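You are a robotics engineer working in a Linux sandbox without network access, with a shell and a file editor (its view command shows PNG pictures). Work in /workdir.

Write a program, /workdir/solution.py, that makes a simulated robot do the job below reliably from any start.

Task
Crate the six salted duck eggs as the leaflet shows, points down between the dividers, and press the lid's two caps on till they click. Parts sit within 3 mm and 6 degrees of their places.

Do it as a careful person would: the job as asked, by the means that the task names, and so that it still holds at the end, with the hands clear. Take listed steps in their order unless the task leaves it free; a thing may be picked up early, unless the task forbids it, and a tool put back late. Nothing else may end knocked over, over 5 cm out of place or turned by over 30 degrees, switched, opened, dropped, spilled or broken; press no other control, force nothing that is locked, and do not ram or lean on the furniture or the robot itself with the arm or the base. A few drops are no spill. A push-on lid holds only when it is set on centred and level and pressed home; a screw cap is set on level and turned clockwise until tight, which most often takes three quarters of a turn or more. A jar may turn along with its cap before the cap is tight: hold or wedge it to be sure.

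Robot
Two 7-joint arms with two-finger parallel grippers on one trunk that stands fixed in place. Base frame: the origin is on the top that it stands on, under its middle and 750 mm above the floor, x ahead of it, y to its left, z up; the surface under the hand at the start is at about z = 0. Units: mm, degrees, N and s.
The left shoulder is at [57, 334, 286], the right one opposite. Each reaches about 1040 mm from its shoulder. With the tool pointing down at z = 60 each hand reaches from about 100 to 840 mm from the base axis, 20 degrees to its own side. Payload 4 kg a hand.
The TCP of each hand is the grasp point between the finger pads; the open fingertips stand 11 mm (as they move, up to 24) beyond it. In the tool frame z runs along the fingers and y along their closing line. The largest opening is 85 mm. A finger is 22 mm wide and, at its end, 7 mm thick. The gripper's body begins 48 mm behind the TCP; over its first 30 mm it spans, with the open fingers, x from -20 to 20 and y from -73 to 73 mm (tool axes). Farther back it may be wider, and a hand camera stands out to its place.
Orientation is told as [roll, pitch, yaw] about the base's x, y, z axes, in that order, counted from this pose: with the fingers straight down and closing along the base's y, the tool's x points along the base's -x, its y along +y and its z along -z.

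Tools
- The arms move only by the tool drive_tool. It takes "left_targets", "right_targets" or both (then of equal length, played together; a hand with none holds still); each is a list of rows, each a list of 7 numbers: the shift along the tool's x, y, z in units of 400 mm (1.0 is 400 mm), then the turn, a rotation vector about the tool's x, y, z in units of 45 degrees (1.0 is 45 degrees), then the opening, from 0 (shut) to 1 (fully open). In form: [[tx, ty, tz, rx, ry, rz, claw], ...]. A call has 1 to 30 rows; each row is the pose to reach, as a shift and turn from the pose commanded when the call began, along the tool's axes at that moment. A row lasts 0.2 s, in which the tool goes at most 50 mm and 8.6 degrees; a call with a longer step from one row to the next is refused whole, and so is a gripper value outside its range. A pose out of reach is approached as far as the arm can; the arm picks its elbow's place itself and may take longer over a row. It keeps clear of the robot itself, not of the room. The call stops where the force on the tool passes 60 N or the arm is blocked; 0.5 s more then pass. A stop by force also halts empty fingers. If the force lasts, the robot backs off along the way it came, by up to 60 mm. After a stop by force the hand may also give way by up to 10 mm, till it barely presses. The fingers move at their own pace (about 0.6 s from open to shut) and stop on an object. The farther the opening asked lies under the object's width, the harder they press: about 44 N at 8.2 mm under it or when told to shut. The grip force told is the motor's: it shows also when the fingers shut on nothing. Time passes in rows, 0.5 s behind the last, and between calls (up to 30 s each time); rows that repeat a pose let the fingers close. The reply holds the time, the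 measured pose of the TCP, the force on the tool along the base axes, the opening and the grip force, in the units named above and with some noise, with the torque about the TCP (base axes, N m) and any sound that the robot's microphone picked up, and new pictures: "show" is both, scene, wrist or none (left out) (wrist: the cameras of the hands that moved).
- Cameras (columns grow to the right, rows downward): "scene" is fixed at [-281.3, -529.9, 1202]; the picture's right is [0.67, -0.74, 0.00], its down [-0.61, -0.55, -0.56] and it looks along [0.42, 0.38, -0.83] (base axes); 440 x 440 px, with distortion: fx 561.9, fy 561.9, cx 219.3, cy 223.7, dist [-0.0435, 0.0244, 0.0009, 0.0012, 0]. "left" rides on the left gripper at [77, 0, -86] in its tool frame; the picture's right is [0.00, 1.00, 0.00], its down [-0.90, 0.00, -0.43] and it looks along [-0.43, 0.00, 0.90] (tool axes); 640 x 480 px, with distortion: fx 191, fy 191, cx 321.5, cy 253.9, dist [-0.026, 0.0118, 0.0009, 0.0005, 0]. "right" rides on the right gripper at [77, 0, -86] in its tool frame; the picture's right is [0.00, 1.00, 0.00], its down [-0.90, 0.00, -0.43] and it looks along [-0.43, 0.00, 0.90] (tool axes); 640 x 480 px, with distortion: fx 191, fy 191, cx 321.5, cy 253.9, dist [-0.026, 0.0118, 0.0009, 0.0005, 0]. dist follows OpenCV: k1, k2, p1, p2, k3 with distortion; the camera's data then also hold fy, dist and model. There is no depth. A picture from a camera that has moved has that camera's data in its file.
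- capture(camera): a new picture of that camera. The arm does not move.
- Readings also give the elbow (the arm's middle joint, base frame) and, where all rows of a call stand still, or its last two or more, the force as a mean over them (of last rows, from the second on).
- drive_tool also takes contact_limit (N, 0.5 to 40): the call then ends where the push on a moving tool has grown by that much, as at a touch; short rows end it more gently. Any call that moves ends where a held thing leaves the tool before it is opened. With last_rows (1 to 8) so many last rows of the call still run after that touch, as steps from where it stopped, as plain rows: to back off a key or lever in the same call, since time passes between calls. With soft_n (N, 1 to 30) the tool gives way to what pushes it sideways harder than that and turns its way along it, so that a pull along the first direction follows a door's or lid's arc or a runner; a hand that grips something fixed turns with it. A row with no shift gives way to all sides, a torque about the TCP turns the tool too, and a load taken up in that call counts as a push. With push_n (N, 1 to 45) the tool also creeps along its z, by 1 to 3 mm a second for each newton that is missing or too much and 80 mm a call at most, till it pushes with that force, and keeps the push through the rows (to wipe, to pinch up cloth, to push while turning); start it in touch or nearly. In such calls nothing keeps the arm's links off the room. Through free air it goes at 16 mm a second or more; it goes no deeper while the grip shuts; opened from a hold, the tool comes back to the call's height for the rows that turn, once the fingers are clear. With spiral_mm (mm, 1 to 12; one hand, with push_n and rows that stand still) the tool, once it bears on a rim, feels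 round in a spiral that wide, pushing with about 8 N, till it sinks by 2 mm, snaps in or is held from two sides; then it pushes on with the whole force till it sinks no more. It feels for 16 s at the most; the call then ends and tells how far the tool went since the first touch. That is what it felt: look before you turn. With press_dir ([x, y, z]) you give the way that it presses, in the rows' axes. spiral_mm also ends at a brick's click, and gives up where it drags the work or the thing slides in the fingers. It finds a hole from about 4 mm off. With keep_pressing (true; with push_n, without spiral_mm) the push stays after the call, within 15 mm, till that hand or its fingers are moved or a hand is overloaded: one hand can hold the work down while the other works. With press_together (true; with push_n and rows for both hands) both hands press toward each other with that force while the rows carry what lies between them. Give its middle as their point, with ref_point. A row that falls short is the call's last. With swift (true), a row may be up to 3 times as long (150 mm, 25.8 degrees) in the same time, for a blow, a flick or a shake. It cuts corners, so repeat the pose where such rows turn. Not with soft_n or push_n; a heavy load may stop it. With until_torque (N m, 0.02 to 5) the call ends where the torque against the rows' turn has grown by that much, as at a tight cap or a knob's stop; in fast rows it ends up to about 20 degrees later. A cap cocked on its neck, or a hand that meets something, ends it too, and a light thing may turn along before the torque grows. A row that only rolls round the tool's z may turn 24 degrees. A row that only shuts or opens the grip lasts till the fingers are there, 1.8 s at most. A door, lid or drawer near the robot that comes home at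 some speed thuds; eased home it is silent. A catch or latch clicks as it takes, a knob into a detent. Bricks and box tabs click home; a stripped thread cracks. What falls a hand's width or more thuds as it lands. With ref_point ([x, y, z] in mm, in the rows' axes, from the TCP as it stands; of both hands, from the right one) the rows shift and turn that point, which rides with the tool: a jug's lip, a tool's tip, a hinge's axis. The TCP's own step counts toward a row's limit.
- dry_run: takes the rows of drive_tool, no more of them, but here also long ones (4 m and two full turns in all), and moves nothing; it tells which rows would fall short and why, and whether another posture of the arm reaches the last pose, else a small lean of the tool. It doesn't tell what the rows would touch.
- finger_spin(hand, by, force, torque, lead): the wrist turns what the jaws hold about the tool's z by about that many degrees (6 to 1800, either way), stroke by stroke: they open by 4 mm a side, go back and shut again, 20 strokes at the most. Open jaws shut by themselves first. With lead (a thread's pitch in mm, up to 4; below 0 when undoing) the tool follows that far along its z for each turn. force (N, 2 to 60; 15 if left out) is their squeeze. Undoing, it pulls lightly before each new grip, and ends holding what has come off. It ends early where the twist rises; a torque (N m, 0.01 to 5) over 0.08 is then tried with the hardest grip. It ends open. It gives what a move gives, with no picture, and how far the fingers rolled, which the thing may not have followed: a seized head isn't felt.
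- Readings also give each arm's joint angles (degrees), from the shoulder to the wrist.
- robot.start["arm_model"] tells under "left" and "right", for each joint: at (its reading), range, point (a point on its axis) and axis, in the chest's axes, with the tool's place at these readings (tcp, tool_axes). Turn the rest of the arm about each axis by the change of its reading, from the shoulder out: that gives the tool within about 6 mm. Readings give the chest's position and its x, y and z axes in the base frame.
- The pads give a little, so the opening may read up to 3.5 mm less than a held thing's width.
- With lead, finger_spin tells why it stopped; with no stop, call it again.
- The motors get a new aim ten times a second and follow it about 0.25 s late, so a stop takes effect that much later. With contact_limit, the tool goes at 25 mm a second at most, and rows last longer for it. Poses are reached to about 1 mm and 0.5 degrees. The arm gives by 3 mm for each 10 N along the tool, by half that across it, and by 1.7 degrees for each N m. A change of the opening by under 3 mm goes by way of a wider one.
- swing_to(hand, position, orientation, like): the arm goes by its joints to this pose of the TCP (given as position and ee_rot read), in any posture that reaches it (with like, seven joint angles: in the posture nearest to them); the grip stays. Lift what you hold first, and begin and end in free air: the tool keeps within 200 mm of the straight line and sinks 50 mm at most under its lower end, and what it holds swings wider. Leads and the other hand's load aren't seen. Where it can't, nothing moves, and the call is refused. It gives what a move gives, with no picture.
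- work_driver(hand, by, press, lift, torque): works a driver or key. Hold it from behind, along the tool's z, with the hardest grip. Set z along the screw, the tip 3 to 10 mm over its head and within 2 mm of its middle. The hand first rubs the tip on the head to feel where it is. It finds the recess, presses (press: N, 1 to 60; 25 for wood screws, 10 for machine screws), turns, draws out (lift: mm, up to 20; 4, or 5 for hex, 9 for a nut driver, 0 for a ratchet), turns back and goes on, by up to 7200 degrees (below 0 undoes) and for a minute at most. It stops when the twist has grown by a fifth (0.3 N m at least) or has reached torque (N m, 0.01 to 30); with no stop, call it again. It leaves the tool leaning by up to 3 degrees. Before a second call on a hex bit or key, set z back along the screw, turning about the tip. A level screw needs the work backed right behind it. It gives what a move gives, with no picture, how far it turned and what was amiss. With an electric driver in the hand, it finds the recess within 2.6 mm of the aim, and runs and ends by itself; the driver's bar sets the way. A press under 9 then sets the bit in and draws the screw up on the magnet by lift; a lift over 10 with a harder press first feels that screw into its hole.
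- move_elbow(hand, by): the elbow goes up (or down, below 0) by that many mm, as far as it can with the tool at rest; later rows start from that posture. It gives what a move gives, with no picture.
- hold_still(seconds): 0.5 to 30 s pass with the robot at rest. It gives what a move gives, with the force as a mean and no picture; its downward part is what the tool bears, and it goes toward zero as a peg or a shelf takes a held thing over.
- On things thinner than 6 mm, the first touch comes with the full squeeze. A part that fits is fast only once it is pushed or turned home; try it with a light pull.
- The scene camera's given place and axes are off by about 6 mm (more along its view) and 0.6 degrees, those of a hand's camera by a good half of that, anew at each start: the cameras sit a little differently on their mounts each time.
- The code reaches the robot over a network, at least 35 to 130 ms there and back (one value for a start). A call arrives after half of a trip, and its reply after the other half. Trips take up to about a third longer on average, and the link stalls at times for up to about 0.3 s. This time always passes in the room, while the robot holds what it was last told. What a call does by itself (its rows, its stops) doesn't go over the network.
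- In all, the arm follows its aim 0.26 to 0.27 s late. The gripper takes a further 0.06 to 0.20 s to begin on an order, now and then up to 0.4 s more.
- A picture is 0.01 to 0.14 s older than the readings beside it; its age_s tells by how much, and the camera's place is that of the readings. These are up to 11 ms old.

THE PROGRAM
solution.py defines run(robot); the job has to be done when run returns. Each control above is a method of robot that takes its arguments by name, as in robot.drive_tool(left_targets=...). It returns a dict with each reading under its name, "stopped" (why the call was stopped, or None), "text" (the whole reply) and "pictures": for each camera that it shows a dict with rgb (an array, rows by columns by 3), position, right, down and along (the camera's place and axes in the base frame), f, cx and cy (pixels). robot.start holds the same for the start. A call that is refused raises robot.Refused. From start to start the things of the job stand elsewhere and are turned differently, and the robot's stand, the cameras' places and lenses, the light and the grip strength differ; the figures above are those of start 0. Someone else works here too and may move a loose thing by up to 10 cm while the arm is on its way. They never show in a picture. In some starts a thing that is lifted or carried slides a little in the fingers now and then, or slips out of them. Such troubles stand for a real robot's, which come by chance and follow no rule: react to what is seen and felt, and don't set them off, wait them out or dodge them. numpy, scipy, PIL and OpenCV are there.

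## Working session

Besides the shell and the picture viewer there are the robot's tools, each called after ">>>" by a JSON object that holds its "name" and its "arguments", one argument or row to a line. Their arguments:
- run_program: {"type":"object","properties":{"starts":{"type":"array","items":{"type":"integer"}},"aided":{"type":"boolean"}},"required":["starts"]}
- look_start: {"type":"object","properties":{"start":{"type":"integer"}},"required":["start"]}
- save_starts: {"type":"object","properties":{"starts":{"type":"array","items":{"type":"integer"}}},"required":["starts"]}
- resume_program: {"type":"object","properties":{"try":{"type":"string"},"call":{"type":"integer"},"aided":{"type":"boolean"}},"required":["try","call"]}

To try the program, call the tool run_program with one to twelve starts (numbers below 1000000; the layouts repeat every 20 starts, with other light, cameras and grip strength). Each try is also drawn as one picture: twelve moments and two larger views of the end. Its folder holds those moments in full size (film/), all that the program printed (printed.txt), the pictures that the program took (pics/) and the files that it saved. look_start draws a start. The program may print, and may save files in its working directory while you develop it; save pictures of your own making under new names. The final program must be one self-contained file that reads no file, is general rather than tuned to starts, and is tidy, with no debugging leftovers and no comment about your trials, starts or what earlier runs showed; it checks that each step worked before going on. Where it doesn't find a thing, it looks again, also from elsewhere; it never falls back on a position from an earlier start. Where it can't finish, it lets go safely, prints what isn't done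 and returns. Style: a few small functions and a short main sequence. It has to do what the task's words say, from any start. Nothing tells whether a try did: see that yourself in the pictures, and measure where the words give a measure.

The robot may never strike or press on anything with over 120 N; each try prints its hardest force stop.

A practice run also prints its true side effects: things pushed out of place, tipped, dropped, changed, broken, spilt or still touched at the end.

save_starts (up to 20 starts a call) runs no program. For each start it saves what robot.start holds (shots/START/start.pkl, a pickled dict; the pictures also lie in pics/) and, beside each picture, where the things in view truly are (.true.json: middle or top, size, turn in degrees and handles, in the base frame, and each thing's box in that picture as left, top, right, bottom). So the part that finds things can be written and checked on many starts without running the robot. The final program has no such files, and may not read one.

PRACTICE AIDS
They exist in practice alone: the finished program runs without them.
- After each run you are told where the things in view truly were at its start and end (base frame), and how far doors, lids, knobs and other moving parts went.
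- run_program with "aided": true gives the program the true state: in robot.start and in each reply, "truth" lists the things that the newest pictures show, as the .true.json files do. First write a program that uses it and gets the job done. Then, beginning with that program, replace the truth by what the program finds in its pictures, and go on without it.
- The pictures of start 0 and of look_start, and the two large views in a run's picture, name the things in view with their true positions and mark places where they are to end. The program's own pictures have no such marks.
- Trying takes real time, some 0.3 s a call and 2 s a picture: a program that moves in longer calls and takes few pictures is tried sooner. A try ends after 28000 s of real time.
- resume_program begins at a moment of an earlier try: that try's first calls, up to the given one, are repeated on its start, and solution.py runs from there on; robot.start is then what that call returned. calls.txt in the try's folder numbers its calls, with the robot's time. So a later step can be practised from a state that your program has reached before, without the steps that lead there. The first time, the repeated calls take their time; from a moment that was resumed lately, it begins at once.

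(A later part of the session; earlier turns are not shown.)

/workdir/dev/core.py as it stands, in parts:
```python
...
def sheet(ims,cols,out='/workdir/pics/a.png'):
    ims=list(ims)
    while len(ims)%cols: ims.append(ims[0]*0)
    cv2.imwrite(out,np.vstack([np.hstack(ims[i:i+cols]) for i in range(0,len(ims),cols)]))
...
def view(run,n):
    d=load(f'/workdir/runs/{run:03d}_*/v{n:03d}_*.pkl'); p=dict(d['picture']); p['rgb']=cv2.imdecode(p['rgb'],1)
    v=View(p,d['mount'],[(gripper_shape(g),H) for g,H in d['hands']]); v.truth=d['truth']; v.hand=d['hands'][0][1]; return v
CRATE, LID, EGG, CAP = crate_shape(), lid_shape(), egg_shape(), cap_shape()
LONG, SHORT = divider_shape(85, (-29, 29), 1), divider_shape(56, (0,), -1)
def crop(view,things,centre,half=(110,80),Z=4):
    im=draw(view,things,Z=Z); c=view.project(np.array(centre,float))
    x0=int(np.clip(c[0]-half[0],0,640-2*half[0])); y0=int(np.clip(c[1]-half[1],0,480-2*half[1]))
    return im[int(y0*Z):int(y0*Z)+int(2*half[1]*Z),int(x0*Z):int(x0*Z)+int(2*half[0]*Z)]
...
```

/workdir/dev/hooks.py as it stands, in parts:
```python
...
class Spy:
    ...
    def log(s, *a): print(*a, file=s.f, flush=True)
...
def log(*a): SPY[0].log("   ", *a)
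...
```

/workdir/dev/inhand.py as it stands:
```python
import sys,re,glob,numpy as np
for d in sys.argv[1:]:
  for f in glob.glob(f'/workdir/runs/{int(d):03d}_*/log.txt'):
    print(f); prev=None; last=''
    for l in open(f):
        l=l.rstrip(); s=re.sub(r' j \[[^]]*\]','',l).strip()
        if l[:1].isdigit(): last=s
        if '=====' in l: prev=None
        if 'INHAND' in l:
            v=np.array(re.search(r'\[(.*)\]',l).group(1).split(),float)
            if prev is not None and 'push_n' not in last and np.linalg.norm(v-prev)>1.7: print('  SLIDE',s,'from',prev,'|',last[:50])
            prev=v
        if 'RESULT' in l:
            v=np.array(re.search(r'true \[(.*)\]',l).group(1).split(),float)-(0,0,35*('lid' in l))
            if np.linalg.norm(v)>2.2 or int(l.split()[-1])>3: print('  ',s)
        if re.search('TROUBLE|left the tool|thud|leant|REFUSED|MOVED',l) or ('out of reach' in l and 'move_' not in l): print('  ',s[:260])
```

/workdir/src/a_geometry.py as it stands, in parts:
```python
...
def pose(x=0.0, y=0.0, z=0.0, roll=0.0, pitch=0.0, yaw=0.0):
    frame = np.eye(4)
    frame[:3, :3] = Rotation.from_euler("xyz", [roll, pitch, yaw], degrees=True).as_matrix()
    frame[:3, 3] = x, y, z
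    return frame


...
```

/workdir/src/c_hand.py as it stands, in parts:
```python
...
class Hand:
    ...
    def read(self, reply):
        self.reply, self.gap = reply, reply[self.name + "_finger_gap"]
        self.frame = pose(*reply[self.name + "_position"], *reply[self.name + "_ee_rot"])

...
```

```bash
cd /workdir; python3 dev/inhand.py 12
```

```text
/workdir/runs/012_start10/log.txt
   TRUE label feeder (211.0, -345.0, -292.0) 0 -90.0 MOVED@22
  SLIDE INHAND short divider [-16.2   0.4 -29.9] 12 from [-13.8   0.  -33.6] | 50 drive r 106.2 {'contact_limit': 8} [301.9, 8.9,
   RESULT short divider [ 1.   0.6 -4.5  0.7  3.4  0.1] tilt 3.4 true [-3.   0.7 20. ] 11
  SLIDE INHAND short divider [ 15.7  -0.1 -18.8] 2 from [ -9.9  -0.2 -40.4] | 62 drive r 126.5  [646.0, -363.7, 170.5] [-1.8, 40
   TROUBLE the right hand was stopped on its way
   63 drive r 128.1  [646.5, -364.0, 170.0] [-1.8, 40.3, -164.1] F [-0.4, -0.2, 0.5] g 60.5 0.0 heard: thud stops so far: 1, the hardest at 60 N
   TRUE short divider (621.0, -367.0, 2.0) 90 112.0 MOVED@63
   71 drive r 138.3  [607.1, -376.3, 35.4] [0.1, 0.2, -156.0] F [0.5, 0.2, 0.5] g 0.0 19.8 stops so far: 1, the hardest at 60 N stopped in row 3 (right hand): the held thing left the tool; the commanded pose is now the measured one
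   RESULT short divider [-0.6  1.1  5.   1.2 -1.6 -1.1] tilt 2.0 true [-3.  58.5 20. ] 11
   RESULT salted duck egg [ 2.2  0.2  0.8 -1.5 15.5  0. ] tilt 15.6 true [ 4.1  1.4 -1. ] 4
   RESULT salted duck egg [ 0.3  0.1  0.6 -0.8  2.   0. ] tilt 2.1 true [ 0.5  0.9 -1. ] 4
   TRUE long divider (268.0, 28.0, 36.0) 5 9.0 MOVED@180
   TRUE short divider (294.0, 37.0, 57.0) 7 -177.0 MOVED@180
   RESULT salted duck egg [ -1.5   0.8  -1.   -5.5 -10.6   0. ] tilt 11.9 true [-1.8  1.5  0. ] 9
   TRUE slatted lid (268.0, 28.0, 76.0) 0 -171.0 MOVED@215
   TRUE folded yellow t-shirt (195.0, -726.0, 10.0) 0 -91.0 MOVED@220
   TRUE egg crate (274.0, 34.0, 51.0) 0 12.0 MOVED@232
   TRUE salted duck egg (223.0, -6.0, 44.0) 3 0 MOVED@232
   TRUE salted duck egg (280.0, 5.0, 43.0) 0 0 MOVED@232
   TRUE salted duck egg (267.0, 63.0, 43.0) 5 0 MOVED@232
   TRUE salted duck egg (337.0, 17.0, 44.0) 3 0 MOVED@232
   TRUE salted duck egg (325.0, 73.0, 43.0) 9 0 MOVED@232
   TRUE long divider (274.0, 34.0, 30.0) 0 12.0 MOVED@232
   TRUE short divider (301.0, 42.0, 50.0) 11 -160.0 MOVED@232
   TRUE slatted lid (274.0, 34.0, 76.0) 0 -168.0 MOVED@232
   RESULT post cap [-1.8 -1.5 -2.8  1.2 -0.7  0. ] tilt 1.4 true [-5.8 -5.5  0. ] 0
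   TRUE folded yellow t-shirt (192.0, -730.0, 31.0) 0 -89.0 MOVED@238
   254 drive r 452.6  [177.2, 14.7, 159.5] [-0.3, 15.6, -108.3] F [-0.6, 0.6, -0.1] g 28.5 0.2 right hand out of reach, approached as far as the arm can: row 4 (row 4: the arm would meet the other arm; short by 7.0 mm and 0.0 degrees) stops so far: 1, the hardest
/workdir/runs/012_start6/log.txt
   TRUE short divider (165.0, -249.0, 29.0) 0 3.0 MOVED@10
   TRUE folded yellow t-shirt (195.0, -726.0, 10.0) 0 -91.0 MOVED@39
   TRUE folded yellow t-shirt (192.0, -730.0, 31.0) 0 -89.0 MOVED@40
/workdir/runs/012_start7/log.txt
   TRUE long divider (305.0, -255.0, 40.0) 1 -90.0 MOVED@27
   28 drive r 66.6  [305.0, -251.0, 135.3] [-0.1, 9.8, 90.5] F [0.0, -0.1, -0.3] g 0.0 29.9 stopped in row 4 (right hand): the held thing left the tool; the commanded pose is now the measured one
   TROUBLE the right hand was stopped on its way
  SLIDE INHAND short divider [-12.    0.1 -41. ] 0 from [-13.7  -0.  -38.1] | 75 drive r 159.8  [250.6, 27.4, 101.3] [-0.1, 34.0
   TRUE folded yellow t-shirt (245.0, -726.0, 10.0) 0 -91.0 MOVED@221
   TRUE post cap (353.0, -310.0, 18.0) 0 0 MOVED@242
   RESULT post cap [-0.6  0.5 -0.9 -1.1 -0.5 -0. ] tilt 1.2 true [138.7 138.3   0. ] 0
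/workdir/runs/012_start9/log.txt
   TRUE short divider (286.0, -27.0, 51.0) 65 113.0 MOVED@54
   RESULT short divider [-0.4  3.  -0.5 -2.6  0.8 -0.4] tilt 2.7 true [  0.8 -12.4  21. ] 65
   TRUE folded yellow t-shirt (245.0, -726.0, 10.0) 0 -91.0 MOVED@58
   TRUE folded yellow t-shirt (242.0, -730.0, 31.0) 0 -89.0 MOVED@60
  SLIDE INHAND short divider [-13.6  -0.1 -36.7] 2 from [-13.2  -0.  -38.5] | 69 drive r 146.6 {'contact_limit': 8} [241.4, 2.0,
  SLIDE INHAND salted duck egg [ -0.9  -0.3 -28.7] 0 from [ -0.3   0.2 -26.2] | 122 drive l 244.9  [250.1, -25.9, 118.7] [0.2, 0.0
  SLIDE INHAND salted duck egg [  2.3  -0.2 -27.9] 17 from [ -0.6  -0.  -28.8] | 128 drive l 249.9  [254.9, -24.1, 76.9] [-0.2, 0.3
   RESULT salted duck egg [ -2.1  -3.2   2.8  18.6 -12.7   0.4] tilt 22.4 true [-1.4 -4.4  4. ] 24
   TROUBLE the left hand was stopped on its way
   RESULT salted duck egg [-0.8  0.2 -0.5 -1.2 -6.1 -0. ] tilt 6.3 true [-1.   0.5 -1. ] 7
   TRUE salted duck egg (256.0, -10.0, 51.0) 23 0 MOVED@170
   TRUE salted duck egg (280.0, -70.0, 44.0) 13 0 MOVED@172
   TRUE salted duck egg (258.0, -14.0, 44.0) 22 0 MOVED@173
   TRUE short divider (293.0, -31.0, 49.0) 169 -75.0 MOVED@173
   RESULT salted duck egg [ 1.9 -3.5  0.1 21.3 12.2 -0.7] tilt 24.4 true [ 5.3 -7.5  0. ] 13
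   TRUE salted duck egg (333.0, -46.0, 43.0) 3 0 MOVED@191
   RESULT salted duck egg [  3.8   3.3   0.7 -20.1  23.   -0.8] tilt 30.2 true [ 7.4  6.4 -1. ] 3
   TRUE slatted lid (390.0, -304.0, 43.0) 0 -89.0 MOVED@196
   TRUE slatted lid (411.0, -303.0, 43.0) 0 -89.0 MOVED@200
   RESULT slatted lid [ 0.4  0.8  2.5 -1.6 -0.2  0.4] tilt 1.6 true [316.1  -5.1   2. ] 0
   TRUE post cap (394.0, -121.0, 12.0) 90 0 MOVED@227
   TRUE post cap (400.0, -123.0, 11.0) 89 0 MOVED@228
   RESULT post cap [-1.   1.5  3.2 -1.6 -0.6  0. ] tilt 1.7 true [-41.5  71.7 -87. ] 90
   TRUE post cap (239.0, 68.0, 56.0) 142 0 MOVED@244
   RESULT post cap [-1.6  2.6 -3.6 -2.9 -1.7  0. ] tilt 3.4 true [ 16.1   2.7 -42. ] 142
/workdir/runs/012_start4/log.txt
   TRUE folded yellow t-shirt (245.0, -726.0, 10.0) 0 -91.0 MOVED@58
   76 drive r 161.0  [322.8, -130.3, 173.4] [14.7, 6.9, -54.6] F [-0.5, -0.2, 0.2] g 10.0 0.1 right hand out of reach, approached as far as the arm can: row 22 (row 22: joint 6, 7 at its end (1 is at the shoulder); short by 8.0 mm and 5.0 degrees)
   TROUBLE the right hand was stopped on its way
   81 drive r 164.6  [320.9, -130.6, 173.2] [14.6, 6.3, -54.1] F [-0.1, -0.1, 0.3] g 10.0 0.1 right hand out of reach, approached as far as the arm can: row 2 (row 2: joint 6, 7 at its end (1 is at the shoulder); short by 8.0 mm and 5.0 degrees)
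   TROUBLE the right hand was stopped on its way
   86 drive r 168.2  [320.1, -131.5, 172.9] [15.1, 6.2, -53.6] F [0.3, -0.6, 0.0] g 10.0 0.0 right hand out of reach, approached as far as the arm can: row 2 (row 2: joint 6, 7 at its end (1 is at the shoulder); short by 8.0 mm and 5.0 degrees)
   TROUBLE the right hand was stopped on its way
/workdir/runs/012_start11/log.txt
   TRUE egg crate (186.0, 81.0, 51.0) 0 -89.0 MOVED@7
  SLIDE INHAND long divider [ -0.1   0.5 -29.8] 2 from [ -1.1   0.3 -27.1] | 27 drive r 72.4  [245.4, 48.8, 175.3] [-0.1, 17.8,
   RESULT long divider [ 1.   2.  -0.7 -2.3  1.1  2.2] tilt 2.6 true [-4.6  4.1 30. ] 0
   RESULT short divider [-0.2  1.3  1.5 -0.8 -1.2 -1.7] tilt 1.5 true [ 8.3  1.4 29. ] 20
  SLIDE INHAND short divider [-15.    0.  -38.5] 14 from [-10.7   0.5 -43.2] | 68 drive r 139.8  [204.9, 86.9, 96.0] [-1.4, 46.0,
   TRUE long divider (278.0, 49.0, 2.0) 90 87.0 MOVED@69
   TRUE short divider (285.0, 23.0, 44.0) 29 93.0 MOVED@69
  SLIDE INHAND short divider [-22.   -0.1 -23.3] 43 from [-15.    0.  -38.5] | 69 drive r 143.5 {'contact_limit': 8} [207.0, 79.6
   RESULT short divider [ 2.3  1.4  1.5 -0.5 -1.5 -0.4] tilt 1.5 true [-0.5  2.7 33. ] 41
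   TRUE short divider (303.0, -1.0, 23.0) 90 1.0 MOVED@89
   TRUE short divider (279.0, 56.0, 28.0) 90 1.0 MOVED@89
   RESULT salted duck egg [ -1.8  -3.6   2.4  24.4 -12.2   0.3] tilt 27.1 true [-6.  -0.4  8. ] 22
   TRUE short divider (307.0, -1.0, 5.0) 90 -3.0 MOVED@108
   RESULT salted duck egg [ 0.2 -1.5 -3.2 15.7  4.3 -2.2] tilt 16.3 true [-1.6 -1.1 -9. ] 0
  SLIDE INHAND salted duck egg [  5.1  -0.2 -25.2] 1 from [  5.    0.1 -27.5] | 126 drive l 241.8  [211.9, 51.1, 78.6] [0.5, 5.4, 
  SLIDE INHAND salted duck egg [  5.7   0.2 -20.3] 1 from [  5.1  -0.2 -25.2] | 127 drive l 243.5 {'contact_limit': 2.5} [213.0, 5
   TRUE salted duck egg (181.0, 52.0, 39.0) 68 0 MOVED@129
   RESULT salted duck egg [ 1.3 -0.4 -1.2  2.7 10.   0.1] tilt 10.4 true [23.6 21.4 -5. ] 68
  SLIDE INHAND salted duck egg [  0.9  -1.  -23.9] 12 from [  4.4  -0.3 -31.9] | 145 drive l 274.1  [275.3, 51.3, 85.9] [0.0, 5.5, 
   TRUE egg crate (176.0, 80.0, 51.0) 0 -89.0 MOVED@146
   TRUE salted duck egg (174.0, 51.0, 39.0) 68 0 MOVED@146
  SLIDE INHAND salted duck egg [  1.    0.  -20.6] 8 from [  0.9  -1.  -23.9] | 146 drive l 275.5 {'contact_limit': 2.5} [276.2, 5
   TRUE salted duck egg (433.0, 46.0, 22.0) 76 0 MOVED@147
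   TRUE salted duck egg (456.0, 68.0, 22.0) 76 0 MOVED@148
   RESULT salted duck egg [ -0.1   1.6  -0.9 -11.1  -0.9   0.6] tilt 11.1 true [ 38.8 -36.2  -9. ] 0
   153 drive r 283.6  [189.0, -222.9, 174.3] [-17.7, -0.2, -169.1] F [0.1, 0.0, -0.2] g 10.2 0.0 right hand out of reach, approached as far as the arm can: row 3 (row 3: joint 4 at its end (1 is at the shoulder); short by 7.0 mm and 1.0 degrees)
   TROUBLE the right hand was stopped on its way
   162 drive l 293.8  [173.4, 50.4, 82.3] [-0.3, 0.0, 114.8] F [-0.7, 0.2, 0.2] g 38.2 0.1 stopped in row 4 (left hand): the held thing left the tool; the commanded pose is now the measured one
   164 drive r 297.1  [189.0, -191.3, 166.4] [-18.0, -0.9, -168.5] F [1.2, -0.4, 0.0] g 10.2 0.0 right hand out of reach, approached as far as the arm can: row 2 (row 2: joint 4 at its end (1 is at the shoulder); short by 19.0 mm and 0.0 degrees)
   RESULT salted duck egg [ -2.9  -1.6  -1.8  12.4 -22.6  -0.3] tilt 25.6 true [ 62.3 -12.1  -5. ] 65
   181 drive l 321.3  [454.6, 60.4, 69.0] [-0.2, 0.4, 145.8] F [-1.2, -1.0, 3.4] g 0.0 21.6 stopped in row 4 (left hand): the held thing left the tool; the commanded pose is now the measured one
   TRUE salted duck egg (405.0, 63.0, 22.0) 76 0 MOVED@182
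   TROUBLE the left hand was stopped on its way
   TROUBLE the right hand was stopped on its way
   196 drive l 341.2  [411.5, 58.9, 68.7] [-0.2, 0.4, 146.9] F [-0.1, 0.2, 5.7] g 0.0 17.7 stops so far: 1, the hardest at 70 N stopped in row 4 (left hand): the held thing left the tool; the commanded pose is now the measured one
   197 drive l 342.3  [410.3, 59.9, 94.1] [-0.3, 0.5, 146.8] F [-0.8, -0.9, 0.3] g 0.0 22.4 stops so far: 1, the hardest at 70 N stopped in row 3 (left hand): the held thing left the tool; the commanded pose is now the measured one
   TROUBLE the left hand was stopped on its way
/workdir/runs/012_start5/log.txt
   TRUE egg crate (365.0, 147.0, 51.0) 0 -73.0 MOVED@7
   TRUE long divider (296.0, 127.0, 19.0) 0 -72.0 MOVED@33
   RESULT long divider [-0.4  0.2 -5.3 -0.4 -0.2  0.5] tilt 0.5 true [ -1.4  -3.9 -11. ] 0
   TRUE short divider (302.0, 98.0, 52.0) 42 109.0 MOVED@52
   RESULT short divider [ 2.3 -1.5  1.7 -0.1  1.9  0.6] tilt 1.9 true [ 7.5 -1.6 22. ] 42
   TRUE short divider (271.0, 150.0, 47.0) 33 107.0 MOVED@69
   RESULT short divider [ 0.2 -0.9  0.8  0.6  0.7 -0.8] tilt 0.9 true [23.  -1.6 17. ] 33
   TRUE short divider (268.0, 130.0, 26.0) 91 -163.0 MOVED@87
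   TRUE salted duck egg (181.0, 254.0, 24.0) 107 0 MOVED@88
   TRUE short divider (265.0, 118.0, 25.0) 90 -163.0 MOVED@88
   TRUE salted duck egg (177.0, 260.0, 23.0) 91 0 MOVED@89
   RESULT salted duck egg [-0.5  1.1 -0.2 -8.3 -3.   0.6] tilt 8.9 true [ -40.5 -109.9  -21. ] 91
   RESULT salted duck egg [ 2.1  1.7  4.2 -8.6 12.4  0. ] tilt 15.1 true [-152.3   -5.7  -22. ] 91
   RESULT salted duck egg [-0.9 -2.1 -1.3 15.9 -6.9 -0.5] tilt 17.3 true [-150.3   78.1  -22. ] 91
   141 drive l 283.5  [183.5, 246.1, 61.0] [0.2, 25.1, -63.1] F [0.0, -0.4, 0.6] g 37.9 0.0 stopped in row 3 (left hand): the held thing left the tool; the commanded pose is now the measured one
   TRUE short divider (295.0, 79.0, 30.0) 91 -163.0 MOVED@148
   RESULT salted duck egg [ 3.7  0.2 -1.5 -1.9 26.5 -2. ] tilt 26.6 true [-194.2   37.6  -22. ] 91
   TRUE folded yellow t-shirt (192.0, -580.0, 31.0) 0 -89.0 MOVED@163
   RESULT salted duck egg [ -4.    1.   -1.6  -6.4 -27.2  -0.1] tilt 27.9 true [-198.2  111.4  -22. ] 91
   183 drive l 377.9  [177.1, 249.8, 65.6] [0.1, 30.0, -81.7] F [0.6, -0.3, 0.3] g 0.1 30.5 stopped in row 4 (left hand): the held thing left the tool; the commanded pose is now the measured one
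   TRUE salted duck egg (174.0, 286.0, 23.0) 92 0 MOVED@183
   RESULT salted duck egg [  0.2   1.6  -2.2 -14.   -0.9  -0.8] tilt 14.0 true [ 81.2 256.1 -21. ] 91
   TRUE slatted lid (321.0, 135.0, 122.0) 20 -73.0 MOVED@210
   TRUE slatted lid (281.0, 113.0, 64.0) 32 -73.0 MOVED@211
   RESULT slatted lid [-0.5 -1.3 -6.7 -0.7  2.  -0.9] tilt 2.2 true [  6.1 -29.4  23. ] 32
   TRUE folded yellow t-shirt (195.0, -576.0, 10.0) 0 -91.0 MOVED@218
   TRUE slatted lid (272.0, 108.0, 62.0) 24 -70.0 MOVED@226
   TRUE slatted lid (273.0, 110.0, 74.0) 3 -70.0 MOVED@227
   TRUE slatted lid (260.0, 104.0, 57.0) 23 -73.0 MOVED@228
   TRUE post cap (286.0, -16.0, 10.0) 180 0 MOVED@228
   RESULT post cap [ 2.1  1.9  2.3 -0.3 -0.5  0. ] tilt 0.6 true [ 69.7  -3.5 -88. ] 180
   TRUE egg crate (374.0, 151.0, 51.0) 0 -69.0 MOVED@237
   TRUE slatted lid (269.0, 99.0, 57.0) 23 -68.0 MOVED@237
   TRUE post cap (300.0, -17.0, 11.0) 176 0 MOVED@237
   RESULT post cap [-0.9 -0.1 -4.4 -0.1  0.1  0. ] tilt 0.1 true [201.1 119.9 -87. ] 176
/workdir/runs/012_start8/log.txt
   TRUE folded yellow t-shirt (245.0, -726.0, 10.0) 0 -91.0 MOVED@59
   TRUE meal board (310.0, 335.0, -315.0) 0 -90.0 MOVED@116
```

```bash
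cd /workdir; cat > dev/L <<'E'
#!/bin/bash
sed -n "/^$2 /,/^$3 /p" /workdir/runs/$1/log.txt | sed -E "${J:-s/ j \[[^]]*\]//}" | sed -E 's/stops so far: [0-9]+, the hardest at [0-9]+ N//; s/; the commanded pose is now the measured one//' | cut -c1-${W:-170} | grep -v -E "capture|INHAND|${X:-zzz}"
E
chmod +x dev/L; grep -oh "heard: [a-z, ]*" runs/01*/log.txt | sort | uniq -c; dev/L 012_start7 238 244; echo; X="drive l" dev/L 012_start7 25 30; echo; X="drive l" dev/L 012_start9 44 55; echo; X="drive l" dev/L 012_start9 194 201; echo; X="drive l" dev/L 012_start10 43 51;  J="s/x/x/" W=250 dev/L 012_start10 60 62
```

```text
      2 heard: pop
     13 heard: snap
      2 heard: snap stops so far
      1 heard: thud
      1 heard: thud stops so far
238 drive l 422.1  [265.2, 134.0, 198.3] [18.0, 0.1, 177.9] F [0.6, -0.7, -0.7] g 10.4 0.0
    ===== post cap cost 0.00 [ 0.  0. 18.  0.  0.  0.]
239 drive r 425.6  [346.4, -404.6, 85.6] [0.1, 0.0, 164.8] F [-0.4, 0.4, 0.0] g 49.7 0.0
240 drive l 429.8  [403.2, 233.4, 197.1] [18.0, 0.1, 88.0] F [0.4, 0.5, 0.7] g 10.4 0.1
    fit 1 [23 23 18] [ 345.  -405.3   18.     0.     0.   165. ] d [-0.   0.3  0.   0.   0.   0. ] score 0.85
242 drive r 432.8 {'contact_limit': 4} [344.1, -405.0, 35.7] [0.1, 0.1, 165.0] F [1.0, 0.9, 0.0] g 49.7 0.1
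      TRUE post cap (353.0, -310.0, 18.0) 0 0 MOVED@242
243 drive r 434.0  [344.1, -405.0, 35.7] [0.1, 0.1, 165.0] F [0.1, 0.7, -0.8] g 13.5 0.1
    held [ -0.9  -0.  -17.7  -0.1  -0.1   0. ]
244 drive r 435.4  [344.1, -405.3, 66.0] [0.1, 0.2, 165.0] F [0.0, -0.1, -0.3] g 13.5 0.1

25 drive r 62.7 {'contact_limit': 4} [305.2, -250.3, 54.6] [0.2, 10.2, 90.0] F [0.7, 0.5, 0.2] g 29.4 0.1
26 drive r 64.1  [305.2, -250.3, 54.4] [0.2, 10.2, 90.4] F [0.1, -0.1, 0.3] g 3.9 32.3
    held [  0.    0.4 -25.8  -0.2 -10.2  -0.1]
27 drive r 65.4  [304.7, -250.4, 83.8] [0.2, 10.1, 90.4] F [-0.5, -0.8, -0.5] g 4.6 0.1
      TRUE long divider (305.0, -255.0, 40.0) 1 -90.0 MOVED@27
28 drive r 66.6  [305.0, -251.0, 135.3] [-0.1, 9.8, 90.5] F [0.0, -0.1, -0.3] g 0.0 29.9 stopped in row 4 (right hand): the held thing left the tool
    TROUBLE the right hand was stopped on its way
29 drive r 68.2  [304.7, -251.0, 135.9] [-0.1, 9.8, 90.5] F [-0.3, -0.8, 0.2] g 61.1 0.0

44 drive r 103.0 {'contact_limit': 4} [220.1, -210.2, 55.7] [-0.1, 15.1, 89.1] F [-0.6, -0.3, 0.7] g 30.1 0.0
45 drive r 104.3  [220.5, -210.1, 55.8] [-0.2, 15.1, 89.1] F [2.3, 0.0, 0.3] g 4.2 34.9
      TRUE short divider (220.0, -235.0, 29.0) 1 -1.0 
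      TRUE crate parts board (350.0, -303.0, 15.0) 0 -91.0 
    held [-16.5  -0.8 -32.2   0.1 -15.1   0.3]
46 drive r 105.7  [220.4, -210.8, 85.1] [-0.1, 15.1, 89.2] F [0.7, -0.3, 0.0] g 4.2 35.0
      TRUE short divider (220.0, -236.0, 58.0) 0 -1.0 
      TRUE short divider (218.0, -367.0, 29.0) 0 -1.0 
47 drive r 110.9  [267.7, -46.4, 104.4] [-0.3, 18.9, -157.0] F [-0.7, -0.5, -1.4] g 4.2 34.4
      TRUE short divider (292.0, -36.0, 79.0) 4 113.0 
      TRUE short divider (292.0, -36.0, 80.0) 4 113.0 
    fit 2 [220 130 101] [280.  -11.6   0.    0.    0.  -66.5] d [0.  0.3 0.  0.  0.  0.1] score 0.79
    fit 2 [111   4  35] [ 291.3  -33.5   82.3    0.     3.8 -156.2] d [-0.9 -1.7  2.9  0.1 -0.   0.5] score 0.54
    held [-18.1  -2.5 -29.6   0.1 -15.1   0.8]
51 drive r 113.4  [268.1, -52.4, 94.8] [-0.3, 18.8, -157.0] F [0.3, 0.5, -0.5] g 4.2 35.0
      TRUE short divider (292.0, -42.0, 70.0) 4 113.0 
    error [ 0.4  1.3 42.6  0.   3.7  0.3]
52 drive r 115.2 {'contact_limit': 8} [268.6, -51.2, 88.1] [-0.3, 18.6, -157.1] F [0.4, 0.0, 0.1] g 4.2 34.4 stopped in row 6 (right hand): TOUCH
      TRUE long divider (280.0, -11.0, 30.0) 2 113.0 
      TRUE short divider (293.0, -41.0, 63.0) 3 113.0 
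    error [-0.4  0.4 35.8  0.   3.5  0.2]
53 drive r 116.7  [268.3, -51.5, 88.1] [-0.5, 19.0, -157.1] F [0.4, 0.2, 0.3] g 10.0 0.0
      TRUE short divider (292.0, -40.0, 60.0) 5 113.0 
54 drive r 118.0  [267.3, -51.0, 148.7] [-0.6, 19.1, -157.1] F [-0.7, -0.5, 0.0] g 10.0 0.0
      TRUE short divider (286.0, -27.0, 51.0) 65 113.0 MOVED@54

    fit 2 [220 130 101] [285.5 -14.8   0.    0.    0.  -65.4] d [ 1.   0.1  0.   0.   0.  -0.3] score 0.28
    fit 2 [45 45 62] [334.7 -50.5  44.7 -20.1  23.   68.8] d [  3.8   3.3   0.7 -20.1  23.   -0.8] score 0.49
    RESULT salted duck egg [  3.8   3.3   0.7 -20.1  23.   -0.8] tilt 30.2 true [ 7.4  6.4 -1. ] 3
195 drive r 340.0  [478.2, -188.1, 176.9] [-17.9, 0.1, -88.1] F [0.0, 0.5, 0.2] g 10.1 0.0
    ===== slatted lid cost 0.15 [ 0.  0. 71.  0.  0.  0.]
196 drive r 343.0  [422.5, -305.0, 128.5] [-0.1, 0.0, -91.0] F [1.1, -0.5, 0.3] g 39.9 0.1
      TRUE slatted lid (390.0, -304.0, 43.0) 0 -89.0 MOVED@196
    fit 1 [220 129  73] [ 416.4 -302.5    8.     0.     0.   -88.5] d [-2.4 -3.7  0.   0.   0.   2.5] score 0.34
199 drive r 348.2 {'contact_limit': 4} [415.6, -300.3, 100.3] [-0.2, -0.1, -88.6] F [1.1, 0.2, 0.9] g 39.9 0.0 stopped in row 9 (right hand): TOUCH
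200 drive r 349.6  [416.0, -300.0, 102.0] [-0.1, -0.1, -88.6] F [0.5, 0.2, 2.6] g 0.0 31.0
      TRUE slatted lid (411.0, -303.0, 43.0) 0 -89.0 MOVED@200
    held [  2.3   0.5 -94.    0.1   0.1   0.1]
201 drive r 351.7  [413.6, -302.1, 130.6] [0.0, -0.1, -88.6] F [-0.3, -0.3, -0.5] g 0.0 31.2

43 drive r 91.8  [182.6, -205.3, 84.5] [-0.2, 20.1, 82.1] F [-0.7, 0.2, 0.4] g 4.1 23.8
      TRUE short divider (179.0, -230.0, 58.0) 0 -8.0 
44 drive r 98.4  [351.9, -1.4, 176.6] [-0.4, 23.2, -117.1] F [0.4, 0.1, -0.2] g 4.1 23.9
      TRUE short divider (364.0, 22.0, 152.0) 3 153.0 
45 drive r 100.6  [298.4, 5.6, 104.7] [-0.1, 23.9, -81.6] F [-0.5, 0.3, -0.1] g 4.1 23.9
      TRUE short divider (294.0, 32.0, 80.0) 4 -172.0 
      TRUE short divider (295.0, 32.0, 80.0) 4 -172.0 
    fit 2 [220 130 101] [268.2  27.3   0.    0.    0.    8.6] d [ 0.3 -0.5  0.   0.   0.  -0. ] score 0.64
    fit 2 [111   4  35] [295.3  27.2  87.1   0.7   4.2 -81.5] d [4.3 0.3 7.1 0.6 0.4 0. ] score 0.48
    held [-12.8   0.1 -25.    0.8 -19.7   0.1]
49 drive r 102.9  [299.2, 10.3, 92.3] [-1.0, 23.4, -82.0] F [-0.5, 0.8, -0.2] g 4.1 24.5
      TRUE short divider (295.0, 36.0, 67.0) 3 -172.0 
    error [-0.3 -0.9 44.5 -0.1  3.7 -0.2]
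50 drive r 106.2 {'contact_limit': 8} [301.9, 8.9, 71.5] [-0.9, 22.4, -81.7] F [-0.8, 0.3, 0.3] g 4.1 24.1 stopped in row 14 (right hand): TOUCH
      TRUE short divider (298.0, 35.0, 50.0) 12 -171.0 
    error [ 1.9  1.5 23.3 -0.1  2.7  0.1]
51 drive r 107.2  [301.9, 8.8, 71.4] [-0.9, 22.4, -81.7] F [0.2, 0.7, 0.2] g 9.9 0.0
60 drive r 120.2  [156.8, -395.2, 54.3] [0.2, 40.0, -97.3] F [0.1, 0.9, 0.7] g 4.0 24.2 j [-105, 50, -42, 138, 18, 38, 128]
      TRUE short divider (161.0, -362.0, 29.0) 0 -7.0 
    held [ -9.8  -0.4 -41.2  -0.  -40.   -0.2]
61 drive r 121.6  [156.8, -395.3, 84.6] [0.2, 40.0, -97.3] F [0.1, -0.6, -0.5] g 4.0 23.6 j [-108, 45, -47, 138, 13, 43, 131]
      TRUE short divider (161.0, -362.0, 60.0) 0 -7.0 
62 drive r 126.5  [646.0, -363.7, 170.5] [-1.8, 40.3, -164.1] F [-2.4, 0.1, 1.6] g 4.0 25.0 j [-36, 34, -32, 110, -35, 5, 65]  stopped in row 22 (right hand): the force on the tool passed its limit at 60 N (the readings are from after the stop)
```

```bash
cd /workdir; sed -i 's/divider_shape(85,/divider_shape(84.6,/; s/divider_shape(56,/divider_shape(55.6,/; s#{run:03d}_\*/v#{run if isinstance(run,str) else "%03d_*"%run}/v#' dev/core.py; cat > dev/t3.py <<'E'
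exec(open('/workdir/dev/core.py').read())
ims=[]
for run,n,held in (('012_start9',49,(-16.5,0,-32.2,0,-15.1,0)),('012_start10',47,(-14.5,0,-33.6,0,-20,0))):
    a,b=view(run,n),view(run,n+1); T=a.hand@pose(*held)
    h=(80,80)
    ims+=[crop(a,[(SHORT,T)],T[:3,3],h,3),crop(b,[(SHORT,T)],T[:3,3],h,3),crop(b,[],T[:3,3],h,3),crop(b,[],T[:3,3],(240,240),1)]
sheet(ims,4)
E
python3 dev/t3.py; grep -B8 -m1 "^43 " runs/012_start10/log.txt | grep held
```

```text
    held [-14.4  -0.2 -33.1   0.2 -20.1   0. ]
```

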